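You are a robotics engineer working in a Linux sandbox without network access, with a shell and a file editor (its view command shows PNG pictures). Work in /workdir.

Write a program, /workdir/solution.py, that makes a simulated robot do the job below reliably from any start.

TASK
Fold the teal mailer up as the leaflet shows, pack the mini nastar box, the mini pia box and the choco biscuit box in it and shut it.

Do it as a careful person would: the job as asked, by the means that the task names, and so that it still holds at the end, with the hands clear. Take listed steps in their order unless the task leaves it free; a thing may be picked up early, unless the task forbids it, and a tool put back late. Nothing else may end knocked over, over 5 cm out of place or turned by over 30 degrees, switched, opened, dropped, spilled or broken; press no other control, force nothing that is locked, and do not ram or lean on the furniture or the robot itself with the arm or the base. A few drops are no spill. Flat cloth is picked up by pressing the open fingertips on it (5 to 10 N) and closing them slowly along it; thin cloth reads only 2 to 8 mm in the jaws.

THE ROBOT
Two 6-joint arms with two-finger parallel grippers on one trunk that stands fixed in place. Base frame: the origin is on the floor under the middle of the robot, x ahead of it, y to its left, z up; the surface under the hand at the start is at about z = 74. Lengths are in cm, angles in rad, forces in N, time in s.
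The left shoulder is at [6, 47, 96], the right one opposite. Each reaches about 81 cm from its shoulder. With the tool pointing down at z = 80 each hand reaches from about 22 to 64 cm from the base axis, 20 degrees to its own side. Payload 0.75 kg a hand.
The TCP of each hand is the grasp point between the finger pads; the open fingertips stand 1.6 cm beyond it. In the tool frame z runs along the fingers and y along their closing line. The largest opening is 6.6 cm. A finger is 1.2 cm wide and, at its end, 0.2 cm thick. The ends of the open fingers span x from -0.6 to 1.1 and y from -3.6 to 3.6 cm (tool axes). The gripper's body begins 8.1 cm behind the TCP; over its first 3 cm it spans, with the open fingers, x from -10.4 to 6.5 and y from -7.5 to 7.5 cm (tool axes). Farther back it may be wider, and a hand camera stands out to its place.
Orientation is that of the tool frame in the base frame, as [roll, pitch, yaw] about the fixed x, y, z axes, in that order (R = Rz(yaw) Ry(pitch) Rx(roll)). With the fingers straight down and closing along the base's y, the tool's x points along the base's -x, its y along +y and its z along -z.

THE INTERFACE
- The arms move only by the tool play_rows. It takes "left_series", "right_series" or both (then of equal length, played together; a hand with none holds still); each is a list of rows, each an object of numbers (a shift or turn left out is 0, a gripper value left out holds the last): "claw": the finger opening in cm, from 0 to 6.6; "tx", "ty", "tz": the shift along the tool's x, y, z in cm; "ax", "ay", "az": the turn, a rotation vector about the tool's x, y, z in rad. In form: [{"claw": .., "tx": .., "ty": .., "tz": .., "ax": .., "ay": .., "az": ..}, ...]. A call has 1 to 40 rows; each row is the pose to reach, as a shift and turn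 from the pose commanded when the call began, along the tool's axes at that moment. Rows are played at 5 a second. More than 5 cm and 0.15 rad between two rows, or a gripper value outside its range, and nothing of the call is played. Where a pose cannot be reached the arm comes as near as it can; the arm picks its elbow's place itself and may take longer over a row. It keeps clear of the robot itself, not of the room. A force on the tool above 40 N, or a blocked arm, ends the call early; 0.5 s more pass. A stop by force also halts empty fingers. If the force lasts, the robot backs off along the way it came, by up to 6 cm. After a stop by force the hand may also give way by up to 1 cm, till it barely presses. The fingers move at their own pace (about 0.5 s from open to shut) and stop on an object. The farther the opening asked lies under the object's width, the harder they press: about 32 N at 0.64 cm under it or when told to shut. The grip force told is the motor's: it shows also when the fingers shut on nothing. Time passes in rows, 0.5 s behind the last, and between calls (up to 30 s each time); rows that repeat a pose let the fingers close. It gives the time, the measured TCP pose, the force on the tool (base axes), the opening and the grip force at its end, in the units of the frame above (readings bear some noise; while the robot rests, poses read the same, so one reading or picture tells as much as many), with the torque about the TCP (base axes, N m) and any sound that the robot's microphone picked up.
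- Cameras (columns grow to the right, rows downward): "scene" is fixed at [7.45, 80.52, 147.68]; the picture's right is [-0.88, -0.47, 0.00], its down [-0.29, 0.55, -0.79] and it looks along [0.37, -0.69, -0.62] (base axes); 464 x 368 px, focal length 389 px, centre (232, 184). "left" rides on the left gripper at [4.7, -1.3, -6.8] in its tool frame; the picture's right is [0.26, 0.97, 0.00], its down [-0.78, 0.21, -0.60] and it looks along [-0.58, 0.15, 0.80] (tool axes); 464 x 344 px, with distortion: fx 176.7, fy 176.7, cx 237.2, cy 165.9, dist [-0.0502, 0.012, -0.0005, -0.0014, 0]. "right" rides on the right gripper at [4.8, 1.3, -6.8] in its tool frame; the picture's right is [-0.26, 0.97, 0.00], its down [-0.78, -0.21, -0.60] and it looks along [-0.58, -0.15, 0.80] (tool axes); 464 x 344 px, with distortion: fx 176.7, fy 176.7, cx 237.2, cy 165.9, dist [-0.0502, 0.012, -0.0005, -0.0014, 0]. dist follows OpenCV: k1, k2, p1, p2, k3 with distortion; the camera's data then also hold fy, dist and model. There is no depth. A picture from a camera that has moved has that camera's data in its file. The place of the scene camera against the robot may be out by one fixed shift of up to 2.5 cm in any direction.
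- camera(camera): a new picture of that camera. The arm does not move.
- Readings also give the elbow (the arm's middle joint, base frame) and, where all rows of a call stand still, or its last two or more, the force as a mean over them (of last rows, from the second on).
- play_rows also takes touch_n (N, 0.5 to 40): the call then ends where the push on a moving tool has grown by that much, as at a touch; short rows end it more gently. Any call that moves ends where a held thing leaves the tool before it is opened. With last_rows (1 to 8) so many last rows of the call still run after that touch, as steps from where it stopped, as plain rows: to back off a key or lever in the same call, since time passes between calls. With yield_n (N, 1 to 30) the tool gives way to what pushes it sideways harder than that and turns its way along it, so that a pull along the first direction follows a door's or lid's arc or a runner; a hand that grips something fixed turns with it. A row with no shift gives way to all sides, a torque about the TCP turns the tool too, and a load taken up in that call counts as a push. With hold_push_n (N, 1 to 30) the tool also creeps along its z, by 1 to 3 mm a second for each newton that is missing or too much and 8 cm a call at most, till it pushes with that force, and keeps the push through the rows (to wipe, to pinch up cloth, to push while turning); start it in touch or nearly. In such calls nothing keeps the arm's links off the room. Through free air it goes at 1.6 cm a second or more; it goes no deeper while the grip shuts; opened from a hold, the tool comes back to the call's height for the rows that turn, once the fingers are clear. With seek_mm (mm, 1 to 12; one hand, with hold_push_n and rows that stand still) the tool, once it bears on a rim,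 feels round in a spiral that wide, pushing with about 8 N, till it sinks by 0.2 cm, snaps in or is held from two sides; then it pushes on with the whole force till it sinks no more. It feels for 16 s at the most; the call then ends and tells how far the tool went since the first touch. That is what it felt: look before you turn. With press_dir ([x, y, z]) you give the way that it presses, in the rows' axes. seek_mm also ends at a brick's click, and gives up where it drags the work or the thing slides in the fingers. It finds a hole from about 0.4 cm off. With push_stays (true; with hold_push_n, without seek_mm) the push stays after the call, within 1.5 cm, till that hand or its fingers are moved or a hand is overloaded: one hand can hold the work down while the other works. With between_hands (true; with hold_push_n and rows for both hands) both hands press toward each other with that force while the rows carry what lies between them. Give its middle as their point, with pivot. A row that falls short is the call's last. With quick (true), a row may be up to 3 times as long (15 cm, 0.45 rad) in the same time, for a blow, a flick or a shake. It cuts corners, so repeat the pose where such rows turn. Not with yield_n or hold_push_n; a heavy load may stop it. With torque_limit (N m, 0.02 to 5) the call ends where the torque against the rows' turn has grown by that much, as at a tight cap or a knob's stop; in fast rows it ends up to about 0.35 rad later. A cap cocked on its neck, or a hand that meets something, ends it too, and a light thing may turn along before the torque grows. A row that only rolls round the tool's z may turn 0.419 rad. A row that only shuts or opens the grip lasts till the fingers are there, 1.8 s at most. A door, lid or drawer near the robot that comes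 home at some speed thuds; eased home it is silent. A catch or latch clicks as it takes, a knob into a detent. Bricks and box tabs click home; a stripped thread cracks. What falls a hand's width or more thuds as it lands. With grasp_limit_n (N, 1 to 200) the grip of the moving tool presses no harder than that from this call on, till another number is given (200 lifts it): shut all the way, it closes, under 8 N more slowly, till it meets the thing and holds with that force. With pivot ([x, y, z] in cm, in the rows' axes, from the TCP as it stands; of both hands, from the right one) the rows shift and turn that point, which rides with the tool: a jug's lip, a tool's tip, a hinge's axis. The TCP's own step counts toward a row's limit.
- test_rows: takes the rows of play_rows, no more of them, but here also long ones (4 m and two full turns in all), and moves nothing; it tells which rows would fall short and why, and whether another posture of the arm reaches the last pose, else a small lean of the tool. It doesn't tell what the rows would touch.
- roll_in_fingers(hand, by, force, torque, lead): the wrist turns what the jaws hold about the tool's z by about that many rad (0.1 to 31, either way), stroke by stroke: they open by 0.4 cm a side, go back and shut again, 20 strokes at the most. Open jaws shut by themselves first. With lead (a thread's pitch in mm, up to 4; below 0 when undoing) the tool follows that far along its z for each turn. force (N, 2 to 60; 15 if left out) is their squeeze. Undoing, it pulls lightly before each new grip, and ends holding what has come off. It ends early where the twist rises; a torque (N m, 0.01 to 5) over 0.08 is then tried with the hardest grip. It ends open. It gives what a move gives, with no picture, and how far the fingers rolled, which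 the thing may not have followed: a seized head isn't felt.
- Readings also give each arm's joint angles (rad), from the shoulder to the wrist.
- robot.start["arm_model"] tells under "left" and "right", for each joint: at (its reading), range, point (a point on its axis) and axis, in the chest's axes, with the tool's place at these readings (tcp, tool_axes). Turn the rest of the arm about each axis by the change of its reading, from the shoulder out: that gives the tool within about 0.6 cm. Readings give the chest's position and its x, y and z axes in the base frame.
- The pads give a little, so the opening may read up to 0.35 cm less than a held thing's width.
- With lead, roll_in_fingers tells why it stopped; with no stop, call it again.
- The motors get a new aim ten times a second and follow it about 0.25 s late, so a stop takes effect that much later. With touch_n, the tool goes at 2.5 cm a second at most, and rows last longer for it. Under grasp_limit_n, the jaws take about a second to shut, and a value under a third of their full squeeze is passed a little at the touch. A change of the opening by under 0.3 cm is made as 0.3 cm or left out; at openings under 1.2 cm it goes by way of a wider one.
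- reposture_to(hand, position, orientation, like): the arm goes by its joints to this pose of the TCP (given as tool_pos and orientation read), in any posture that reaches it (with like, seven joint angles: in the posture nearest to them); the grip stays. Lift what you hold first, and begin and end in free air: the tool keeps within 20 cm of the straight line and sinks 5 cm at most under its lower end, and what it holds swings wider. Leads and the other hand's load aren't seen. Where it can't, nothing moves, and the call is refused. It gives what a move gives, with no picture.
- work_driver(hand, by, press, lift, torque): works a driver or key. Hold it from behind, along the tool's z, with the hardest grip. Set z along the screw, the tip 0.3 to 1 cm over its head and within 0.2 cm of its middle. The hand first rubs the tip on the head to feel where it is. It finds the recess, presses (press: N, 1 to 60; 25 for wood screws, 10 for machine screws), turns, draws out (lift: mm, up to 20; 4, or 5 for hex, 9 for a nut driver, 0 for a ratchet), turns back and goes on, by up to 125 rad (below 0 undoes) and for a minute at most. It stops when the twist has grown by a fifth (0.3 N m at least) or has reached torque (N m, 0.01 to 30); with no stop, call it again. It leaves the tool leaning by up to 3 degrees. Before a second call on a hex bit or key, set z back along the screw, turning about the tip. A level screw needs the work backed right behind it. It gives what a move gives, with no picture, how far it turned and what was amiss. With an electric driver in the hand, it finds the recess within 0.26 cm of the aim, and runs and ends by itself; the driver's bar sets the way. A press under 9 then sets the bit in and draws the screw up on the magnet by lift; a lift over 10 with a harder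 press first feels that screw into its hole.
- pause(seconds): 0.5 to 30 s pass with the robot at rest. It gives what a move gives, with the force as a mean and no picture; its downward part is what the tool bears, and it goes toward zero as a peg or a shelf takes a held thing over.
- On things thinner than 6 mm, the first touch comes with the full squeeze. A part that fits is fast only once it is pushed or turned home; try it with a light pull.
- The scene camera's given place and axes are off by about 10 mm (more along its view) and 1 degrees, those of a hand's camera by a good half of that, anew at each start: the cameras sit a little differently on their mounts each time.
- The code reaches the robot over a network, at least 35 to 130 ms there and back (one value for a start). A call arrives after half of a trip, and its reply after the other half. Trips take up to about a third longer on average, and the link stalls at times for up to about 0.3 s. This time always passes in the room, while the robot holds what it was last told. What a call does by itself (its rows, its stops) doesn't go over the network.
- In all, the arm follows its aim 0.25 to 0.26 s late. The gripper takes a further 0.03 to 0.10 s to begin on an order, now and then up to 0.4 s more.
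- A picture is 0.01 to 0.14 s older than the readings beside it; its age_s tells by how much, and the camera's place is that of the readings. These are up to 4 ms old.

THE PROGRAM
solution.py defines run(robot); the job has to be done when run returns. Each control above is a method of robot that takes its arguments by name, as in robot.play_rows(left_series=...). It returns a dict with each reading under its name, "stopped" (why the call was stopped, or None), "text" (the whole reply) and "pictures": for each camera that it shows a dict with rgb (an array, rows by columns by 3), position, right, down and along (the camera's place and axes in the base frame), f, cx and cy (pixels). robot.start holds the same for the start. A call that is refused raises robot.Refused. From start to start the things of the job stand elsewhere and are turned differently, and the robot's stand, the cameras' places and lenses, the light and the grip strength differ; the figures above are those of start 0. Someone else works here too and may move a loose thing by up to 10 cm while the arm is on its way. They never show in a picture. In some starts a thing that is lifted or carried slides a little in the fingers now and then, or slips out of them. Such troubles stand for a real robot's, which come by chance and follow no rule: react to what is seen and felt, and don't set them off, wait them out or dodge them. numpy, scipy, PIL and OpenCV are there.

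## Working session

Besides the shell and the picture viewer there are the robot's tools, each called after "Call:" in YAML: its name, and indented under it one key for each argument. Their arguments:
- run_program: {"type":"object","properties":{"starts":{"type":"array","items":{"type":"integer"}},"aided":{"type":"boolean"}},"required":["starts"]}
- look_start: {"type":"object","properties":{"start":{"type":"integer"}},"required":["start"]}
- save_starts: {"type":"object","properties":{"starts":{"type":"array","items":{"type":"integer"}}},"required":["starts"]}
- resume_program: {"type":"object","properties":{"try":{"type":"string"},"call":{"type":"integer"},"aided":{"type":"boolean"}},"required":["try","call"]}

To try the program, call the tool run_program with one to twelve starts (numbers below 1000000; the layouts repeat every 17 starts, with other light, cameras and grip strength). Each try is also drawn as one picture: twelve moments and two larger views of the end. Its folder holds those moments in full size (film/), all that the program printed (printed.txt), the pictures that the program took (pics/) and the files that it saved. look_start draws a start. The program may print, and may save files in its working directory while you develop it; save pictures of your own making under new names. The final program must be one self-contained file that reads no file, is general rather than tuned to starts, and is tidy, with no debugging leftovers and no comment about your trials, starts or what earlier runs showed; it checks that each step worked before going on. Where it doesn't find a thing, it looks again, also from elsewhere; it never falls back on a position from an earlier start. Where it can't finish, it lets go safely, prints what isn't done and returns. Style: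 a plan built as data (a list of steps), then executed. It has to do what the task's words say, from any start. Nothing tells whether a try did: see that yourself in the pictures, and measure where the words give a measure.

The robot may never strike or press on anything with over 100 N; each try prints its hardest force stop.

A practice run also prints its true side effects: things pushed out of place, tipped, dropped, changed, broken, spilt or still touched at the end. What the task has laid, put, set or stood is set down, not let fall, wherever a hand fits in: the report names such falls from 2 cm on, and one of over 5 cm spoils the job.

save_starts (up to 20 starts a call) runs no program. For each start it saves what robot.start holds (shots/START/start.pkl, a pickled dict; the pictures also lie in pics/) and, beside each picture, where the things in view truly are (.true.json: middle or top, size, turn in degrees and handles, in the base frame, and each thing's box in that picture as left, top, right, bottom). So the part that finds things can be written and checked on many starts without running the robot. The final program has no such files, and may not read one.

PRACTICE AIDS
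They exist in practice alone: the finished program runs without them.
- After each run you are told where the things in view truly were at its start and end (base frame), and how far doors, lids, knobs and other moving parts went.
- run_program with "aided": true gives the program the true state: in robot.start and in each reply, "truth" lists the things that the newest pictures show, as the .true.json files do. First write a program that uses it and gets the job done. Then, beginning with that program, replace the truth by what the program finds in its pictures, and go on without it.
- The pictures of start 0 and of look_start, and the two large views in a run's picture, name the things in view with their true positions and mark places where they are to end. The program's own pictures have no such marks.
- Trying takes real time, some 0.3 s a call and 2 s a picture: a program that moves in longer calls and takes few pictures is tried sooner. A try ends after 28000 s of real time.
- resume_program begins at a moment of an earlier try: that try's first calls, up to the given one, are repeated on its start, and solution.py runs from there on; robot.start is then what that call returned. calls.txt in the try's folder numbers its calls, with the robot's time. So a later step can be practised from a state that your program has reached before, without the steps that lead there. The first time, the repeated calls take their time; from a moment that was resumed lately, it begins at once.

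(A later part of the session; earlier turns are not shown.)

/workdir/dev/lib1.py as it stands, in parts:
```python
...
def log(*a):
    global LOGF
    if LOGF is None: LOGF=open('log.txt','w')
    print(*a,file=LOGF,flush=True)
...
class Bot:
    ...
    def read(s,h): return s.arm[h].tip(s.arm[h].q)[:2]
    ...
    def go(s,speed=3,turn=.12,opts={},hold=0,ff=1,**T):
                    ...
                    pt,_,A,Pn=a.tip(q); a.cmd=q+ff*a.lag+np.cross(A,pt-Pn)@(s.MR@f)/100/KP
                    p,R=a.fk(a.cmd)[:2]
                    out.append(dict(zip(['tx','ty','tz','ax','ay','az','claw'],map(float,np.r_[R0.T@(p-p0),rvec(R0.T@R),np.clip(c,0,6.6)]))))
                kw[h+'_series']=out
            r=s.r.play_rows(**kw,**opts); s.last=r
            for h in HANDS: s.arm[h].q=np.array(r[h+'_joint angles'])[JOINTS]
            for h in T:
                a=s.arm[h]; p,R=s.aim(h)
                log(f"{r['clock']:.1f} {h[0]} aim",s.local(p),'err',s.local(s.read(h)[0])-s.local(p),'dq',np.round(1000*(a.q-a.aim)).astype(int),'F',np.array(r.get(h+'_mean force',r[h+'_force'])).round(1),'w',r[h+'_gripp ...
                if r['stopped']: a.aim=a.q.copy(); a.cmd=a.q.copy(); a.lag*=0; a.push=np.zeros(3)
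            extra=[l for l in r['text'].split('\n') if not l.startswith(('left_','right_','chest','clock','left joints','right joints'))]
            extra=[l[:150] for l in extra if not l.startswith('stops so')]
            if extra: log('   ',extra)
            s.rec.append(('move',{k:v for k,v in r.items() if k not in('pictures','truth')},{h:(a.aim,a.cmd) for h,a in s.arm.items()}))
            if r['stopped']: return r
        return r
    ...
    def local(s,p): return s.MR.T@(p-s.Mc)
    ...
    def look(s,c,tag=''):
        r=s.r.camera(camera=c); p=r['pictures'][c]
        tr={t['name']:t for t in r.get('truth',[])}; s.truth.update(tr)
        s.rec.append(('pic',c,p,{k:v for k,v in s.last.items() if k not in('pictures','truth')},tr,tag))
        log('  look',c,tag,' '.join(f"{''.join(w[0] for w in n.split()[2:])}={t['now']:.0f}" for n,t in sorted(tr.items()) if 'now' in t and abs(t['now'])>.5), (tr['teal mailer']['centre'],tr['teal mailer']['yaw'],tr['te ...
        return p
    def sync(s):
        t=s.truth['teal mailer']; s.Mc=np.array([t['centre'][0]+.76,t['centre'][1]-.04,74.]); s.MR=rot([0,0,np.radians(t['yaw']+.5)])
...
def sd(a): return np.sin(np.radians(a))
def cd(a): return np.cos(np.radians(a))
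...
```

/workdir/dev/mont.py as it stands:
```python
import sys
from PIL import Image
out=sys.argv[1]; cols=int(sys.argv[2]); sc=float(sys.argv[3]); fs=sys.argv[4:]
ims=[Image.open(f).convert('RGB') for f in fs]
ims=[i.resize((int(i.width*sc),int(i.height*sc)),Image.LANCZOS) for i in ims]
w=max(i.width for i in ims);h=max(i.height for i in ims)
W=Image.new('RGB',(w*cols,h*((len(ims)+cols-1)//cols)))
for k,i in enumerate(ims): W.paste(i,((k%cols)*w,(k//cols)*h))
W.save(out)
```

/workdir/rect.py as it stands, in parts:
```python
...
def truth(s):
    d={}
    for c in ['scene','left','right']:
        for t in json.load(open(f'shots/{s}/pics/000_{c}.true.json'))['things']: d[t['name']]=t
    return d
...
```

Call:
run_program:
  starts: [5]
  aided: true

```text
start 5: the program ran to its end; ended at 41 s after 38 calls; force stops 0; side effects: post box is still touched; post box front is still touched; picture: runs/010_start5/film.png
truly, at the start (base frame, cm): teal mailer middle [34.9, 5.8, 74.1], turned -82.0 degrees; mini nastar box middle [22.4, 25.3, 74.8], turned 104.0 degrees; teal mailer inside top [35.2, 5.9, 74.3], turned -82.0 degrees; mini pia box middle [34.4, -26.7, 74.8], turned 109.0 degrees; choco biscuit box middle [61.8, -10.9, 74.8], turned -160.0 degrees; teal mailer left back ear middle [41.6, 17.5, 74.1], turned to 0.0 degrees (shut 90.0, open 0.0); teal mailer left outer wall middle [33.1, 18.2, 74.1], turned to -0.0 degrees (shut 90.0, open 0.0); teal mailer left wall top middle [32.5, 22.1, 74.1], turned to 0.0 degrees (shut 90.0, open 0.0); teal mailer back wall middle [43.3, 7.0, 74.1], turned to -0.0 degrees (shut 90.0, open 0.0); teal mailer left inner wall middle [32.0, 26.0, 74.1], turned to 0.0 degrees (shut 90.0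, open 0.0); teal mailer left lid wing middle [50.0, 18.4, 74.1], turned to 0.0 degrees (shut 90.0, open 0.0); teal mailer left front ear middle [25.0, 15.1, 74.1], turned to -0.0 degrees (shut 90.0, open 0.0); teal mailer right wall top middle [37.2, -10.5, 74.1], turned to 0.0 degrees (shut 90.0, open 0.0); teal mailer right inner wall middle [37.8, -14.4, 74.1], turned to 0.0 degrees (shut 90.0, open 0.0); teal mailer right outer wall middle [36.6, -6.6, 74.1], turned to -0.0 degrees (shut 90.0, open 0.0); teal mailer right front ear middle [28.1, -5.9, 74.1], turned to -0.0 degrees (shut 90.0, open 0.0)
truly, at the end (base frame, cm): teal mailer middle [34.9, 5.7, 74.1], turned -82.0 degrees; mini nastar box middle [22.4, 25.3, 74.8], turned 104.0 degrees; teal mailer inside top [35.3, 5.8, 74.3], turned -82.0 degrees; mini pia box middle [34.4, -26.7, 74.8], turned 109.0 degrees; choco biscuit box middle [61.8, -10.9, 74.8], turned -160.0 degrees; teal mailer front wall middle [26.5, 4.5, 74.1], turned to -0.0 degrees (shut 90.0, open 0.0); teal mailer right front ear middle [28.1, -5.9, 74.8], turned to 16.2 degrees (shut 90.0, open 0.0); teal mailer left front ear middle [25.0, 15.1, 74.2], turned to 0.0 degrees (shut 90.0, open 0.0); teal mailer right outer wall middle [36.7, -6.6, 74.2], turned to 0.0 degrees (shut 90.0, open 0.0); teal mailer left outer wall middle [33.1, 18.1, 74.1], turned to 0.0 degrees (shut 90.0, open 0.0); teal mailer right wall top middle [37.3, -10.6, 74.2], turned to -0.0 degrees (shut 90.0, open 0.0); teal mailer right inner wall middle [37.8, -14.4, 74.2], turned to -0.0 degrees (shut 90.0, open 0.0); teal mailer back wall middle [43.4, 7.0, 74.2], turned to -0.0 degrees (shut 90.0, open 0.0); teal mailer left wall top middle [32.5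, 22.0, 74.2], turned to -0.0 degrees (shut 90.0, open 0.0); teal mailer left back ear middle [41.6, 17.5, 74.2], turned to 0.0 degrees (shut 90.0, open 0.0); teal mailer right back ear middle [44.7, -3.6, 74.2], turned to 0.0 degrees (shut 90.0, open 0.0)
truly, parts that move: teal mailer left back ear turns from 90 (shut) to 0 (open) degrees: 0 at the start, 0 to 0 on the way, 0 at the end; teal mailer left outer wall turns from 90 (shut) to 0 (open) degrees: -0 at the start, -0 to -0 on the way, 0 at the end; teal mailer left wall top turns from 90 (shut) to 0 (open) degrees: 0 at the start, 0 to 0 on the way, -0 at the end; teal mailer back wall turns from 90 (shut) to 0 (open) degrees: -0 at the start, -0 to -0 on the way, -0 at the end; teal mailer left inner wall turns from 90 (shut) to 0 (open) degrees: 0 at the start, 0 to 0 on the way, -0 at the end; teal mailer left lid wing turns from 90 (shut) to 0 (open) degrees: 0 at the start, 0 to 0 on the way, 0 at the end; teal mailer left front ear turns from 90 (shut) to 0 (open) degrees: -0 at the start, -0 to -0 on the way, 0 at the end; teal mailer right wall top turns from 90 (shut) to 0 (open) degrees: 0 at the start, 0 to 0 on the way, -0 at the end
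```

```bash
cd /workdir; R=$(ls -d runs/* | tail -1); cut -c1-200 $R/log.txt | tail -n +7; python3 dev/mont.py m.png 4 0.9 $(ls $R/pics/*.png | tail -n +5 | awk 'NR%3!=0' | head -8)
```

```text
===== 65 2.5 6 20
9.7 r aim [12.87 -8.    2.03] err [ 0.21 -0.13 -0.28] dq [ 0  3  7 -2 -6  3] F [-0.9 -2.   2.4] w 2.5 
11.9 r aim [11.87 -8.    0.65] err [-0.05  0.13 -0.12] dq [ -1   7 -11 -15   7  13] F [-4.3 -6.4  2.7] w 2.5 
13.1 r aim [11.67 -8.    0.61] err [-0.05 -0.02 -0.05] dq [ 1  3 -6 -9  7 16] F [ -4.  -12.7   5.3] w 2.57 
  look right   ([34.9, 5.7, 74.1], -82.0, 0)
14.2 r aim [11.36 -8.02  2.01] err [-0.81 -0.7  -0.09] dq [21  7 -8  9  3 -3] F [-1.6 -0.6 -5.2] w 2.5 
  look right 20  ([34.9, 5.7, 74.1], -82.0, 0)
15.7 r aim [12.87 -8.    7.53] err [-0.05  0.11 -0.2 ] dq [-1  7 -4  2 -3 -2] F [ 5.   6.1 -3.7] w 2.5 
  look right free  ([34.9, 5.7, 74.1], -82.0, 0)
===== 50 2.5 6 35
17.4 r aim [13.04 -8.    2.3 ] err [-0.05  0.22  0.07] dq [  0   0  -7 -13  -4  14] F [-3.9 -3.   4.3] w 2.5 
19.6 r aim [12.04 -8.    0.92] err [ 0.23  0.31 -0.05] dq [-7  1 -2 -5 -2  9] F [-3.6 -5.   2.2] w 2.5 
20.6 r aim [11.84 -8.    0.88] err [-0.16 -0.04  0.03] dq [ 4  0 -4 -7 -2 10] F [ -5.7 -11.6   4.9] w 2.57 
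  look right   ([34.9, 5.7, 74.1], -82.0, 0)
21.9 r aim [10.93 -8.04  3.29] err [-0.48 -0.64 -0.46] dq [ 17  12  -1  16  -3 -18] F [-2.4 -1.1 -5.7] w 2.5 
  look right 35  ([34.9, 5.7, 74.1], -82.0, 0)
23.4 r aim [13.04 -8.    7.8 ] err [ 0.09  0.32 -0.15] dq [-7  8 -6  3  1 -5] F [ 4.1  4.3 -5.3] w 2.5 
  look right free  ([34.9, 5.7, 74.1], -82.0, 0)
===== 65 2.5 12 50
25.1 r aim [12.87 -8.    2.03] err [ 0.08  0.06 -0.15] dq [-3  5 -2 -1  2 -2] F [0.3 0.3 3.5] w 2.5 
27.5 r aim [11.87 -8.    0.65] err [ 0.05  0.17 -0.03] dq [-5  3 -5 -1  5  1] F [-3.3 -6.2  2.9] w 2.5 
28.9 r aim [11.67 -8.    0.61] err [-0.13  0.06  0.03] dq [  1   3 -10 -13   9  16] F [ -2.4 -16.5   3.8] w 2.65 
  look right   ([34.9, 5.7, 74.1], -82.0, 0)
30.6 r aim [10.05 -7.94  3.84] err [-0.46 -1.26 -0.98] dq [ 25  20   3   9  -2 -10] F [ 0.1 -1.6 -4.7] w 2.5 
  look right 50 rfe=1 ([34.9, 5.7, 74.1], -82.0, 0)
32.6 r aim [12.87 -8.    7.53] err [-0.04  0.1  -0.23] dq [-3  9 -6  5  2  1] F [ 5.1  6.1 -3.9] w 2.5 
  look right free rfe=1 ([34.9, 5.7, 74.1], -82.0, 0)
===== 75 2.5 6 70
34.1 r aim [12.79 -8.    1.82] err [ 0.23 -0.29 -0.16] dq [ 2 -1  9 -2  0 -2] F [-2.4 -2.1  3.1] w 2.5 
36.3 r aim [11.79 -8.    0.44] err [ 0.07  0.14 -0.17] dq [ -1   7  -7 -10   5   4] F [-4.4 -7.8  2.8] w 2.5 
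37.3 r aim [11.59 -8.    0.4 ] err [-0.06  0.05 -0.15] dq [  0  10 -15  -9  15  13] F [ -2.5 -11.    3.7] w 2.59 
  look right   ([34.9, 5.7, 74.1], -82.0, 0)
39.2 r aim [ 8.74 -7.95  4.24] err [ 1.89  0.04 -1.26] dq [-24  14  19 -16  20   0] F [ -6.2 -20.    8.1] w 2.66 
  look right 70 rfe=37 ([34.9, 5.7, 74.1], -82.0, 0)
40.7 r aim [12.79 -8.    7.32] err [ 0.07  0.11 -0.19] dq [ 0  5 -3 -7 -1  7] F [ 4.4  7.1 -2.5] w 2.5 
  look right free rfe=16 ([34.9, 5.7, 74.1], -82.0, 0)
  look scene  rfe=16 ([34.9, 5.7, 74.1], -82.0, 0)
```

```bash
cd /workdir; cat > dev/e2.py <<'E'
def lift(b,edge,hinge,v,al,w,f,top):
    P,F=b.P,b.F
    RR=F([-cd(al),0,-sd(al)],[-1,0,0]); o=RR[:,1]*w/2
    b.go(right=[(P(edge+1,v,6)+o,RR,w,(0,0,0)),(P(edge+1,v,1.5)+o,)],speed=2)
    b.go(right=[(P(edge+.9,v,.15)+o,),(P(edge+.1,v,.12)+o,)],speed=.3)
    b.go(right=(P(edge-.1,v,.08)+o,RR,w,(-f,0,0)),speed=.3)
    p0=b.local(b.read('right')[0]-o); L=p0[0]-hinge; log('p0',p0)
    b.go(right=[(P(hinge+L*cd(a),p0[1],p0[2]+L*sd(a))+o,RR,w,(-f*cd(a),0,-f*sd(a)*.5)) for a in np.linspace(0,top,int(top/10)+2)[1:]],speed=2); b.look('right',top)
    b.go(right=[(None,None,None,(0,0,0)),(P(edge+2,v,L*sd(top)+1)+o,)]); b.look('right','free')
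def main(b):
    P,F=b.P,b.F
    RL=F([sd(25),0,-cd(25)],[0,1,0])
    b.go(left=(P(-2,-6,10),RL,6.6),right=(P(14,-8,10),F([-cd(80),0,-sd(80)],[-1,0,0]),0))
    b.go(left=(P(-2,-6,2),RL,6.6))
    b.go(left=(P(-2,-6,.4),RL,6.6),speed=.5)
    b.go(left=(P(-2,-6,.4),RL,6.6,(0,0,-18)),hold=2)
    b.look('right'); b.sync()
    lift(b,12.86,8.5,-8,80,6,5,50)
    RR=F([-cd(55),0,-sd(55)],[-1,0,0])
    b.go(right=[(P(14,-8,4),RR,0),(P(14,-8,.8),)],speed=1.5)
    for a in(60,90,120,150):
        b.go(right=[(P(8.5+3.2*cd(x)+.4*sd(x),-8,max(.8,.15+3.2*sd(x)-.4*cd(x))),) for x in range(max(20,a-50),a+1,10)],speed=1); b.look('right',a)
        b.go(right=[(P(8.5+3.2*cd(x)+.4*sd(x),-8,max(.8,.15+3.2*sd(x)-.4*cd(x))),) for x in range(a,max(20,a-60)-1,-10)],speed=1); b.look('right','free')
    b.r.pause(seconds=20); b.look('right','later')
    b.go(right=(P(14,-8,10),))
    lift(b,23.92,8.8,-2.5,80,6,5,45)
    b.look('scene')
E
cat dev/lib1.py dev/e2.py > solution.py
```

```text
(no output)
```

Call:
run_program:
  starts: [5]
  aided: true

```text
start 5: the program ran to its end; ended at 68 s after 40 calls; force stops 0; side effects: post box is still touched; post box front is still touched; picture: runs/011_start5/film.png
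truly, at the start (base frame, cm): teal mailer middle [34.9, 5.8, 74.1], turned -82.0 degrees; mini nastar box middle [22.4, 25.3, 74.8], turned 104.0 degrees; teal mailer inside top [35.2, 5.9, 74.3], turned -82.0 degrees; mini pia box middle [34.4, -26.7, 74.8], turned 109.0 degrees; choco biscuit box middle [61.8, -10.9, 74.8], turned -160.0 degrees; teal mailer left back ear middle [41.6, 17.5, 74.1], turned to 0.0 degrees (shut 90.0, open 0.0); teal mailer left outer wall middle [33.1, 18.2, 74.1], turned to -0.0 degrees (shut 90.0, open 0.0); teal mailer left wall top middle [32.5, 22.1, 74.1], turned to 0.0 degrees (shut 90.0, open 0.0); teal mailer back wall middle [43.3, 7.0, 74.1], turned to -0.0 degrees (shut 90.0, open 0.0); teal mailer left inner wall middle [32.0, 26.0, 74.1], turned to 0.0 degrees (shut 90.0, open 0.0); teal mailer left lid wing middle [50.0, 18.4, 74.1], turned to 0.0 degrees (shut 90.0, open 0.0); teal mailer left front ear middle [25.0, 15.1, 74.1], turned to -0.0 degrees (shut 90.0, open 0.0); teal mailer right wall top middle [37.2, -10.5, 74.1], turned to 0.0 degrees (shut 90.0, open 0.0); teal mailer right inner wall middle [37.8, -14.4, 74.1], turned to 0.0 degrees (shut 90.0, open 0.0); teal mailer right outer wall middle [36.6, -6.6, 74.1], turned to -0.0 degrees (shut 90.0, open 0.0); teal mailer right front ear middle [28.1, -5.9, 74.1], turned to -0.0 degrees (shut 90.0, open 0.0)
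truly, at the end (base frame, cm): teal mailer middle [34.9, 5.7, 74.1], turned -82.0 degrees; mini nastar box middle [22.4, 25.3, 74.8], turned 104.0 degrees; teal mailer inside top [35.3, 5.7, 74.3], turned -82.0 degrees; mini pia box middle [34.4, -26.7, 74.8], turned 109.0 degrees; choco biscuit box middle [61.8, -10.9, 74.8], turned -160.0 degrees; teal mailer front wall middle [26.5, 4.5, 74.1], turned to -0.0 degrees (shut 90.0, open 0.0); teal mailer left front ear middle [25.0, 15.0, 74.2], turned to 0.0 degrees (shut 90.0, open 0.0); teal mailer left outer wall middle [33.1, 18.1, 74.1], turned to 0.0 degrees (shut 90.0, open 0.0); teal mailer right front ear middle [28.1, -6.1, 74.2], turned to 0.0 degrees (shut 90.0, open 0.0); teal mailer right inner wall middle [37.8, -14.5, 74.2], turned to -0.1 degrees (shut 90.0, open 0.0); teal mailer back wall middle [43.4, 6.9, 74.2], turned to -0.0 degrees (shut 90.0, open 0.0); teal mailer left wall top middle [32.5, 22.0, 74.2], turned to -0.0 degrees (shut 90.0, open 0.0); teal mailer right wall top middle [37.3, -10.6, 74.2], turned to -0.3 degrees (shut 90.0, open 0.0); teal mailer right outer wall middle [36.7, -6.7, 74.2], turned to 0.2 degrees (shut 90.0, open 0.0); teal mailer left back ear middle [41.6, 17.4, 74.2], turned to 0.0 degrees (shut 90.0, open 0.0); teal mailer left inner wall middle [31.9, 25.9, 74.2], turned to -0.0 degrees (shut 90.0, open 0.0)
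truly, parts that move: teal mailer left back ear turns from 90 (shut) to 0 (open) degrees: 0 at the start, 0 to 0 on the way, 0 at the end; teal mailer left outer wall turns from 90 (shut) to 0 (open) degrees: -0 at the start, -0 to -0 on the way, 0 at the end; teal mailer left wall top turns from 90 (shut) to 0 (open) degrees: 0 at the start, 0 to 0 on the way, -0 at the end; teal mailer back wall turns from 90 (shut) to 0 (open) degrees: -0 at the start, -0 to -0 on the way, -0 at the end; teal mailer left inner wall turns from 90 (shut) to 0 (open) degrees: 0 at the start, 0 to 0 on the way, -0 at the end; teal mailer left lid wing turns from 90 (shut) to 0 (open) degrees: 0 at the start, 0 to 0 on the way, 0 at the end; teal mailer left front ear turns from 90 (shut) to 0 (open) degrees: -0 at the start, -0 to -0 on the way, 0 at the end; teal mailer right wall top turns from 90 (shut) to 0 (open) degrees: 0 at the start, -0.3 to 0 on the way, -0.3 at the end
```

```bash
cd /workdir; R=$(ls -d runs/* | tail -1); cut -c1-200 $R/log.txt | tail -n +7; python3 dev/mont.py m.png 5 0.75 $(ls $R/pics/*.png | tail -n +5 )
```

```text
10.2 r aim [10.91 -8.    2.02] err [ 0.02  0.   -0.19] dq [ 1  5 -3 -4  1 -3] F [0.8 1.1 2.1] w 5.99 
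12.4 r aim [10.01 -8.    0.64] err [ 0.12  0.04 -0.22] dq [-2  6 -2 -2  1 -7] F [-4.5 -8.3  3. ] w 5.99 
13.4 r aim [ 9.81 -8.    0.6 ] err [ 0.06  0.1  -0.11] dq [  0   5  -7 -11   6  10] F [ -4.  -13.2   2.7] w 6.07 
p0 [12.82 -7.9  -0.03]
15.2 r aim [ 8.32 -7.9   3.8 ] err [ 0.17 -0.52 -0.5 ] dq [ 7  7  6 -4  3  3] F [ -3.6 -10.2  -5.9] w 5.99 
  look right 50  ([34.9, 5.7, 74.1], -82.0, 0)
16.7 r aim [11.91 -8.    4.83] err [-0.05  0.29 -0.2 ] dq [-3  8 -7 -2 -4  0] F [ 4.1  7.1 -3.7] w 5.99 
  look right free  ([34.9, 5.7, 74.1], -82.0, 0)
18.8 r aim [14.  -8.   0.8] err [-0.17  0.27  0.09] dq [  0   3 -13 -17   2  15] F [-4.7 -3.1  4.3] w 0.0 
20.9 r aim [10.45 -8.    2.72] err [ 0.11 -0.08 -0.27] dq [ -2   6   4  15   0 -18] F [-0.7 -1.8 -4.8] w 0.0 
  look right 60  ([34.9, 5.7, 74.1], -82.0, 0)
22.6 r aim [11.64 -8.    0.87] err [-0.07  0.11 -0.12] dq [ 0  5 -5  0 -2 -2] F [1.2 2.4 2.8] w 0.0 
  look right free  ([34.9, 5.7, 74.1], -82.0, 0)
24.7 r aim [ 8.9  -8.    3.35] err [-0.15  0.08  0.09] dq [ 0  1 -5  2  3 -7] F [-3.8 -6.1  2.3] w 0.0 
  look right 90  ([34.9, 5.7, 74.1], -82.0, 0)
26.8 r aim [11.47 -8.    1.4 ] err [ 0.03  0.12 -0.01] dq [-3  2 -5 -8  4  2] F [1.3 1.9 3.4] w 0.0 
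  look right free  ([34.9, 5.7, 74.1], -82.0, 0)
29.1 r aim [ 7.25 -8.    3.12] err [ 0.02  0.18 -0.18] dq [-2  6 -5  0 -2 -5] F [-3.9 -5.4  2.6] w 0.0 
  look right 120  ([34.9, 5.7, 74.1], -82.0, 0)
31.2 r aim [10.45 -8.    2.72] err [ 0.06  0.04 -0.22] dq [-2  7 -4 -6  3  3] F [ 4.1  5.4 -3.8] w 0.0 
  look right free  ([34.9, 5.7, 74.1], -82.0, 0)
33.5 r aim [ 5.93 -8.    2.1 ] err [-0.01  0.13 -0.06] dq [  1   2  -5 -13  -4  12] F [-4.2 -6.4  3.3] w 0.0 
  look right 150  ([34.9, 5.7, 74.1], -82.0, 0)
35.6 r aim [ 8.9  -8.    3.35] err [-0.02 -0.01 -0.16] dq [ 1  5 -3 -5  0  7] F [ 4.8  6.4 -4.2] w 0.0 
  look right free  ([34.9, 5.7, 74.1], -82.0, 0)
  look right later  ([34.9, 5.7, 74.1], -82.0, 0)
57.6 r aim [14. -8. 10.] err [ 0.04 -0.14 -0.08] dq [ 0  0  4  4  1 -2] F [ 5.6  6.1 -3.7] w 0.0 
60.0 r aim [21.97 -2.5   2.02] err [-0.07 -0.18 -0.08] dq [ 3  2 -1  1  5  4] F [-0.6  0.4  1.9] w 6.01 
62.3 r aim [21.07 -2.5   0.64] err [-0.03  0.01 -0.16] dq [-1  8 -8  4  8 -3] F [-5.7 -6.   2.1] w 6.01 
63.3 r aim [20.87 -2.5   0.6 ] err [-0.05  0.09 -0.11] dq [  0   7 -10  -1   8   2] F [ -5.  -10.4   2.8] w 6.08 
p0 [23.77 -2.41 -0.03]
65.9 r aim [16.43 -2.41 11.08] err [-0.6  -0.52 -0.33] dq [13  8  0  9 -3 -7] F [ 0.  -1.4 -3.6] w 6.01 
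  look right 45  ([34.9, 5.7, 74.1], -82.0, 0)
67.6 r aim [22.97 -2.5  12.11] err [-0.11  0.12 -0.02] dq [ 1  3 -3  1 -4  1] F [ 7.   5.4 -1.2] w 6.01 
  look right free  ([34.9, 5.7, 74.1], -82.0, 0)
  look scene   ([34.9, 5.7, 74.1], -82.0, 0)
```

View /workdir/m.png

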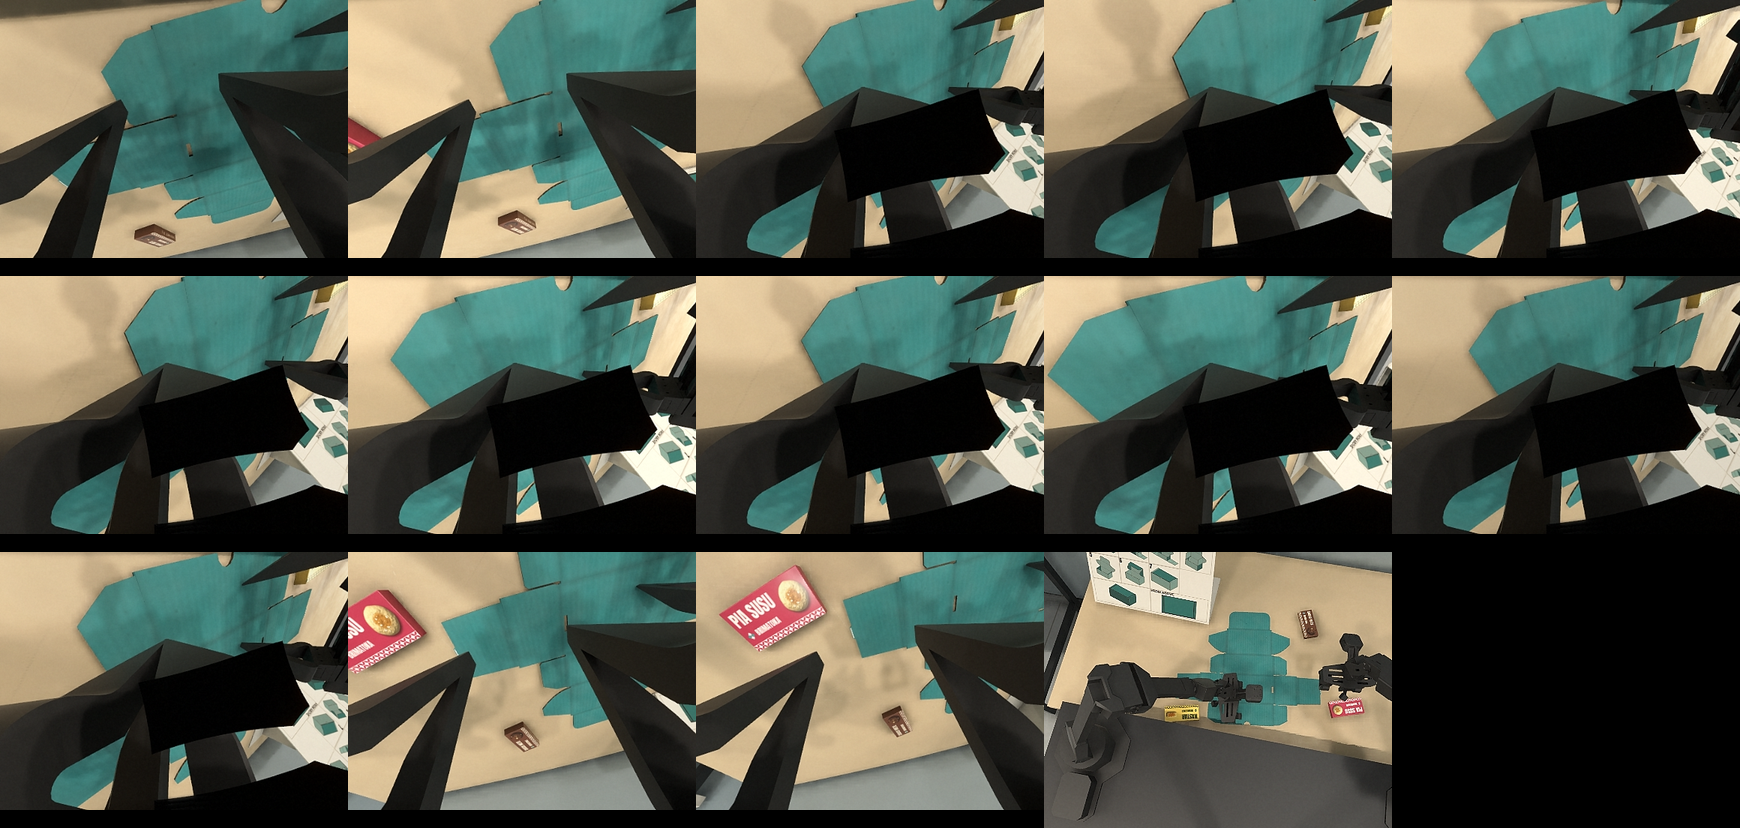

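```bash
cd /workdir; python3 - <<'E'
s=open('dev/lib1.py').read()
s=s.replace("np.array(r.get(h+'_mean force',r[h+'_force'])).round(1)","(s.MR.T@np.array(r.get(h+'_mean force',r[h+'_force']))).round(1)")
s=s.replace("""f"{''.join(w[0] for w in n.split()[2:])}={t['now']:.0f}\"""","""f"{''.join(w[0] for w in n.split()[2:])}={t['now']:.1f}\"""").replace("abs(t['now'])>.5","abs(t['now'])>.15")
open('dev/lib1.py','w').write(s)
E
cat > dev/e2.py <<'E'
def lift(b,edge,hinge,v,al,w,f,angs):
    P,F=b.P,b.F
    log('====',al,w,f)
    RR=F([-cd(al),0,-sd(al)],[-1,0,0]); o=RR[:,1]*w/2
    b.go(right=[(P(edge+1,v,6)+o,RR,w,(0,0,0)),(P(edge+1,v,1.5)+o,)],speed=2)
    b.go(right=[(P(edge+.9,v,.15)+o,),(P(edge+.1,v,.12)+o,)],speed=.3)
    b.go(right=(P(edge-.1,v,.08)+o,RR,w,(-f,0,0)),speed=.3)
    p0=b.local(b.read('right')[0]-o); L=p0[0]-hinge; log('p0',p0)
    for a in angs:
        b.go(right=[(P(hinge+L*cd(a),p0[1],p0[2]+L*sd(a))+o,RR,w,(-f*cd(a),0,-f*sd(a)))],speed=2,hold=1)
        p=b.local(b.read('right')[0]-o); log('   tip',p,'angle',np.degrees(np.arctan2(p[2]-p0[2],p[0]-hinge)).round(1)); b.look('right',a)
        if b.truth['teal mailer right front ear']['now']<a/2-3: break
    b.go(right=[(None,None,None,(0,0,0)),(P(edge+2,v,L*sd(a)+1)+o,)]); b.look('right','free')
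def main(b):
    P,F=b.P,b.F
    RL=F([sd(25),0,-cd(25)],[0,1,0])
    b.go(left=(P(-2,-6,10),RL,6.6),right=(P(14,-8,10),F([-cd(80),0,-sd(80)],[-1,0,0]),0))
    b.go(left=(P(-2,-6,2),RL,6.6))
    b.go(left=(P(-2,-6,.4),RL,6.6),speed=.5)
    b.go(left=(P(-2,-6,.4),RL,6.6,(0,0,-22)),hold=2)
    b.look('right'); b.sync()
    lift(b,12.86,8.5,-8,80,6,12,[4,8,8,8,12,16,20,25,30,40,50,60,70])
    b.look('scene')
E
cat dev/lib1.py dev/e2.py > solution.py
```

```text
(no output)
```

Call:
run_program:
  starts: [5]
  aided: true

```text
start 5: the program ran to its end; ended at 18 s after 15 calls; force stops 0; side effects: post box is still touched; post box front is still touched; picture: runs/012_start5/film.png
truly, at the start (base frame, cm): teal mailer middle [34.9, 5.8, 74.1], turned -82.0 degrees; mini nastar box middle [22.4, 25.3, 74.8], turned 104.0 degrees; teal mailer inside top [35.2, 5.9, 74.3], turned -82.0 degrees; mini pia box middle [34.4, -26.7, 74.8], turned 109.0 degrees; choco biscuit box middle [61.8, -10.9, 74.8], turned -160.0 degrees; teal mailer left back ear middle [41.6, 17.5, 74.1], turned to 0.0 degrees (shut 90.0, open 0.0); teal mailer left outer wall middle [33.1, 18.2, 74.1], turned to -0.0 degrees (shut 90.0, open 0.0); teal mailer left wall top middle [32.5, 22.1, 74.1], turned to 0.0 degrees (shut 90.0, open 0.0); teal mailer back wall middle [43.3, 7.0, 74.1], turned to -0.0 degrees (shut 90.0, open 0.0); teal mailer left inner wall middle [32.0, 26.0, 74.1], turned to 0.0 degrees (shut 90.0, open 0.0); teal mailer left lid wing middle [50.0, 18.4, 74.1], turned to 0.0 degrees (shut 90.0, open 0.0); teal mailer left front ear middle [25.0, 15.1, 74.1], turned to -0.0 degrees (shut 90.0, open 0.0); teal mailer right wall top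 middle [37.2, -10.5, 74.1], turned to 0.0 degrees (shut 90.0, open 0.0); teal mailer right inner wall middle [37.8, -14.4, 74.1], turned to 0.0 degrees (shut 90.0, open 0.0); teal mailer right outer wall middle [36.6, -6.6, 74.1], turned to -0.0 degrees (shut 90.0, open 0.0); teal mailer right front ear middle [28.1, -5.9, 74.1], turned to -0.0 degrees (shut 90.0, open 0.0)
truly, at the end (base frame, cm): teal mailer middle [34.9, 5.7, 74.2], turned -82.0 degrees; mini nastar box middle [22.4, 25.3, 74.8], turned 104.0 degrees; teal mailer inside top [35.3, 5.8, 74.3], turned -82.0 degrees; mini pia box middle [34.4, -26.7, 74.8], turned 109.0 degrees; choco biscuit box middle [61.8, -10.9, 74.8], turned -160.0 degrees; teal mailer right front ear middle [28.1, -6.1, 74.2], turned to 1.2 degrees (shut 90.0, open 0.0); teal mailer front wall middle [26.5, 4.5, 74.1], turned to -0.0 degrees (shut 90.0, open 0.0); teal mailer right outer wall middle [36.7, -6.7, 74.2], turned to -0.0 degrees (shut 90.0, open 0.0); teal mailer left front ear middle [25.0, 15.0, 74.2], turned to 0.0 degrees (shut 90.0, open 0.0); teal mailer right wall top middle [37.3, -10.6, 74.2], turned to -0.0 degrees (shut 90.0, open 0.0); teal mailer right inner wall middle [37.8, -14.5, 74.2], turned to -0.0 degrees (shut 90.0, open 0.0); teal mailer left outer wall middle [33.1, 18.1, 74.2], turned to 0.0 degrees (shut 90.0, open 0.0); teal mailer back wall middle [43.4, 6.9, 74.1], turned to -0.0 degrees (shut 90.0, open 0.0); teal mailer left wall top middle [32.5, 22.0, 74.2], turned to -0.0 degrees (shut 90.0, open 0.0); teal mailer right back ear middle [44.7, -3.6, 74.2], turned to 0.0 degrees (shut 90.0, open 0.0); teal mailer left back ear middle [41.6, 17.5, 74.2], turned to 0.0 degrees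 (shut 90.0, open 0.0)
truly, parts that move: teal mailer left back ear turns from 90 (shut) to 0 (open) degrees: 0 at the start, 0 to 0 on the way, 0 at the end; teal mailer left outer wall turns from 90 (shut) to 0 (open) degrees: -0 at the start, -0 to -0 on the way, 0 at the end; teal mailer left wall top turns from 90 (shut) to 0 (open) degrees: 0 at the start, 0 to 0 on the way, -0 at the end; teal mailer back wall turns from 90 (shut) to 0 (open) degrees: -0 at the start, -0 to -0 on the way, -0 at the end; teal mailer left inner wall turns from 90 (shut) to 0 (open) degrees: 0 at the start, 0 to 0 on the way, -0 at the end; teal mailer left lid wing turns from 90 (shut) to 0 (open) degrees: 0 at the start, 0 to 0 on the way, 0 at the end; teal mailer left front ear turns from 90 (shut) to 0 (open) degrees: -0 at the start, -0 to -0 on the way, 0 at the end; teal mailer right wall top turns from 90 (shut) to 0 (open) degrees: 0 at the start, 0 to 0 on the way, -0 at the end
```

```bash
cd /workdir; R=$(ls -d runs/* | tail -1); cut -c1-200 $R/log.txt | tail -n +9 | sed 's/(\[34.*//'
```

```text
12.6 r aim [10.01 -8.    0.64] err [ 0.09  0.18 -0.12] dq [-2  6 -7 -9  5  2] F [ 7.5 -5.7  3. ] w 5.99 
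14.1 r aim [ 9.81 -8.    0.6 ] err [-0.03  0.05 -0.07] dq [  2   5  -9 -11   8  10] F [18.6 -5.5  2.1] w 6.16 
p0 [12.73 -7.95  0.01]
15.1 r aim [ 9.76 -7.95  0.83] err [ 0.   -0.01 -0.25] dq [  3   9  -7 -10   5   9] F [15.6 -4.4 -1.1] w 6.16 
   tip [12.72 -7.96  0.05] angle 0.6
  look right 4  
16.2 r aim [ 9.73 -7.95  1.12] err [ 0.06 -0.14 -0.45] dq [  5  12  -7 -14   6  18] F [ 8.3  4.  -5.1] w 6.17 
   tip [12.75 -8.09  0.15] angle 1.8
  look right 8 rfe=0.9 
17.9 r aim [11.91 -8.    2.11] err [-0.04  0.34 -0.18] dq [ -3  11 -15  -7   7   7] F [-6.5  5.3 -3.4] w 5.99 
  look right free rfe=1.2 
  look scene  rfe=1.2 
```

```bash
cd /workdir; sed -i "s/<a\/2-3: break/<a\/2-8: break/" dev/e2.py
cat dev/lib1.py dev/e2.py > solution.py
```

```text
(no output)
```

Call:
run_program:
  starts: [5]
  aided: true

```text
start 5: the program ran to its end; ended at 31 s after 37 calls; force stops 0; side effects: post box is still touched; post box front is still touched; picture: runs/013_start5/film.png
truly, at the start (base frame, cm): teal mailer middle [34.9, 5.8, 74.1], turned -82.0 degrees; mini nastar box middle [22.4, 25.3, 74.8], turned 104.0 degrees; teal mailer inside top [35.2, 5.9, 74.3], turned -82.0 degrees; mini pia box middle [34.4, -26.7, 74.8], turned 109.0 degrees; choco biscuit box middle [61.8, -10.9, 74.8], turned -160.0 degrees; teal mailer left back ear middle [41.6, 17.5, 74.1], turned to 0.0 degrees (shut 90.0, open 0.0); teal mailer left outer wall middle [33.1, 18.2, 74.1], turned to -0.0 degrees (shut 90.0, open 0.0); teal mailer left wall top middle [32.5, 22.1, 74.1], turned to 0.0 degrees (shut 90.0, open 0.0); teal mailer back wall middle [43.3, 7.0, 74.1], turned to -0.0 degrees (shut 90.0, open 0.0); teal mailer left inner wall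 middle [32.0, 26.0, 74.1], turned to 0.0 degrees (shut 90.0, open 0.0); teal mailer left lid wing middle [50.0, 18.4, 74.1], turned to 0.0 degrees (shut 90.0, open 0.0); teal mailer left front ear middle [25.0, 15.1, 74.1], turned to -0.0 degrees (shut 90.0, open 0.0); teal mailer right wall top middle [37.2, -10.5, 74.1], turned to 0.0 degrees (shut 90.0, open 0.0); teal mailer right inner wall middle [37.8, -14.4, 74.1], turned to 0.0 degrees (shut 90.0, open 0.0); teal mailer right outer wall middle [36.6, -6.6, 74.1], turned to -0.0 degrees (shut 90.0, open 0.0); teal mailer right front ear middle [28.1, -5.9, 74.1], turned to -0.0 degrees (shut 90.0, open 0.0)
truly, at the end (base frame, cm): teal mailer middle [34.9, 5.7, 74.1], turned -82.0 degrees; mini nastar box middle [22.4, 25.3, 74.8], turned 104.0 degrees; teal mailer inside top [35.3, 5.8, 74.3], turned -82.0 degrees; mini pia box middle [34.4, -26.7, 74.8], turned 109.0 degrees; choco biscuit box middle [61.8, -10.9, 74.8], turned -160.0 degrees; teal mailer front wall middle [26.5, 4.5, 74.1], turned to -0.0 degrees (shut 90.0, open 0.0); teal mailer right front ear middle [28.1, -6.0, 74.7], turned to 14.5 degrees (shut 90.0, open 0.0); teal mailer left front ear middle [25.0, 15.0, 74.2], turned to 0.0 degrees (shut 90.0, open 0.0); teal mailer right outer wall middle [36.7, -6.7, 74.2], turned to -0.0 degrees (shut 90.0, open 0.0); teal mailer right wall top middle [37.3, -10.6, 74.2], turned to -0.0 degrees (shut 90.0, open 0.0); teal mailer left outer wall middle [33.1, 18.1, 74.2], turned to 0.0 degrees (shut 90.0, open 0.0); teal mailer right inner wall middle [37.8, -14.5, 74.2], turned to -0.0 degrees (shut 90.0, open 0.0); teal mailer back wall middle [43.4, 7.0, 74.2], turned to -0.0 degrees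 (shut 90.0, open 0.0); teal mailer left wall top middle [32.5, 22.0, 74.2], turned to -0.0 degrees (shut 90.0, open 0.0); teal mailer left back ear middle [41.6, 17.5, 74.2], turned to 0.0 degrees (shut 90.0, open 0.0); teal mailer right back ear middle [44.7, -3.6, 74.2], turned to 0.0 degrees (shut 90.0, open 0.0)
truly, parts that move: teal mailer left back ear turns from 90 (shut) to 0 (open) degrees: 0 at the start, 0 to 0 on the way, 0 at the end; teal mailer left outer wall turns from 90 (shut) to 0 (open) degrees: -0 at the start, -0 to -0 on the way, 0 at the end; teal mailer left wall top turns from 90 (shut) to 0 (open) degrees: 0 at the start, 0 to 0 on the way, -0 at the end; teal mailer back wall turns from 90 (shut) to 0 (open) degrees: -0 at the start, -0 to -0 on the way, -0 at the end; teal mailer left inner wall turns from 90 (shut) to 0 (open) degrees: 0 at the start, 0 to 0 on the way, -0 at the end; teal mailer left lid wing turns from 90 (shut) to 0 (open) degrees: 0 at the start, 0 to 0 on the way, 0 at the end; teal mailer left front ear turns from 90 (shut) to 0 (open) degrees: -0 at the start, -0 to -0 on the way, 0 at the end; teal mailer right wall top turns from 90 (shut) to 0 (open) degrees: 0 at the start, 0 to 0 on the way, -0 at the end
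```

```bash
cd /workdir; R=$(ls -d runs/* | tail -1); cut -c1-200 $R/log.txt | tail -n +10 | sed 's/(\[34.*//' | tr '\n' ' ' | sed 's/\([0-9.]* r aim\)/\n\1/g'
```

```text
14.1 r aim [ 9.81 -8.    0.6 ] err [-0.01  0.01 -0.02] dq [  2   3  -7 -10   8  10] F [19.6 -6.9  3.2] w 6.16  p0 [12.75 -7.99  0.06] 
15.1 r aim [ 9.78 -7.99  0.88] err [ 0.07 -0.01 -0.36] dq [  2  11  -7 -12   5   9] F [14.1 -1.7 -4. ] w 6.16     tip [12.81 -7.99  0.  ] angle -0.8   look right 4 rfe=1.2  
16.2 r aim [ 9.75 -7.99  1.17] err [ 0.05  0.03 -0.46] dq [  2  12  -6 -10  -1   6] F [10.1  2.6 -6. ] w 6.16     tip [12.76 -7.95  0.19] angle 1.7   look right 8 rfe=2.4  
17.3 r aim [ 9.75 -7.99  1.17] err [ 0.05  0.03 -0.46] dq [  2  12  -6 -10  -1   6] F [ 9.9  1.7 -5.6] w 6.16     tip [12.76 -7.95  0.19] angle 1.7   look right 8 rfe=2.4  
18.4 r aim [ 9.75 -7.99  1.17] err [ 0.05  0.03 -0.46] dq [  2  12  -6 -10  -1   6] F [ 9.6  1.6 -5.6] w 6.16     tip [12.76 -7.95  0.19] angle 1.7   look right 8 rfe=2.4  
19.5 r aim [ 9.7  -7.99  1.47] err [ 0.14 -0.02 -0.62] dq [ 1 15 -4 -9 -2  3] F [10.1  1.5 -5.4] w 6.16     tip [12.8  -8.01  0.32] angle 3.4   look right 12 rfe=5.1  
20.6 r aim [ 9.63 -7.99  1.75] err [ 0.16  0.03 -0.64] dq [  1  15  -3 -12  -5   9] F [10.5  1.1 -5.6] w 6.14     tip [12.75 -7.95  0.59] angle 7.1   look right 16 rfe=8.5  
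21.7 r aim [ 9.54 -7.99  2.04] err [ 0.22  0.05 -0.74] dq [  0  15   1 -10 -11   8] F [10.   0.7 -5.4] w 6.14     tip [12.71 -7.93  0.78] angle 9.6   look right 20 rfe=10.2  
22.8 r aim [ 9.4  -7.99  2.38] err [ 0.3   0.06 -0.82] dq [-2 18 -1 -8 -6  4] F [10.4  0.6 -4.4] w 6.14     tip [12.65 -7.93  1.04] angle 13.3   look right 25 rfe=13.9  
23.9 r aim [ 9.23 -7.99  2.71] err [ 0.39  0.07 -0.87] dq [ -3  21  -7 -13   5  10] F [10.   1.  -3.8] w 6.12     tip [12.57 -7.92  1.31] angle 17.1   look right 30 rfe=17.6  
25.0 r aim [ 8.8  -7.99  3.31] err [ 0.63  0.03 -1.13] dq [ -5  24  -3 -14   5   8] F [11.   1.  -3.7] w 6.12     tip [12.39 -7.96  1.67] angle 22.4   look right 40 rfe=22.5  
26.1 r aim [ 8.28 -7.99  3.84] err [ 1.08  0.07 -1.39] dq [-11  24   7 -14   2   2] F [11.1 -0.6 -2.3] w 6.12     tip [12.31 -7.91  1.93] angle 26.1   look right 50 rfe=27.2  
27.4 r aim [ 7.67 -7.99  4.26] err [ 1.35  0.01 -1.33] dq [-13  20  12 -15  10   6] F [15.5 -4.4  4. ] w 6.14     tip [11.97 -7.98  2.41] angle 34.1   look right 60 rfe=35.1  
28.6 r aim [ 7.   -7.99  4.57] err [ 1.93  0.09 -1.56] dq [-21  21  17 -18  20   3] F [20.5 -8.5  8.6] w 6.17     tip [11.89 -7.89  2.49] angle 35.7   look right 70 rfe=35.9  
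30.5 r aim [11.91 -8.    5.51] err [ 0.08  0.37 -0.39] dq [-5 13 -9 -6 -3  1] F [-6.4  6.3 -2.5] w 5.99    look right free rfe=14.5    look scene  rfe=14.5  
```

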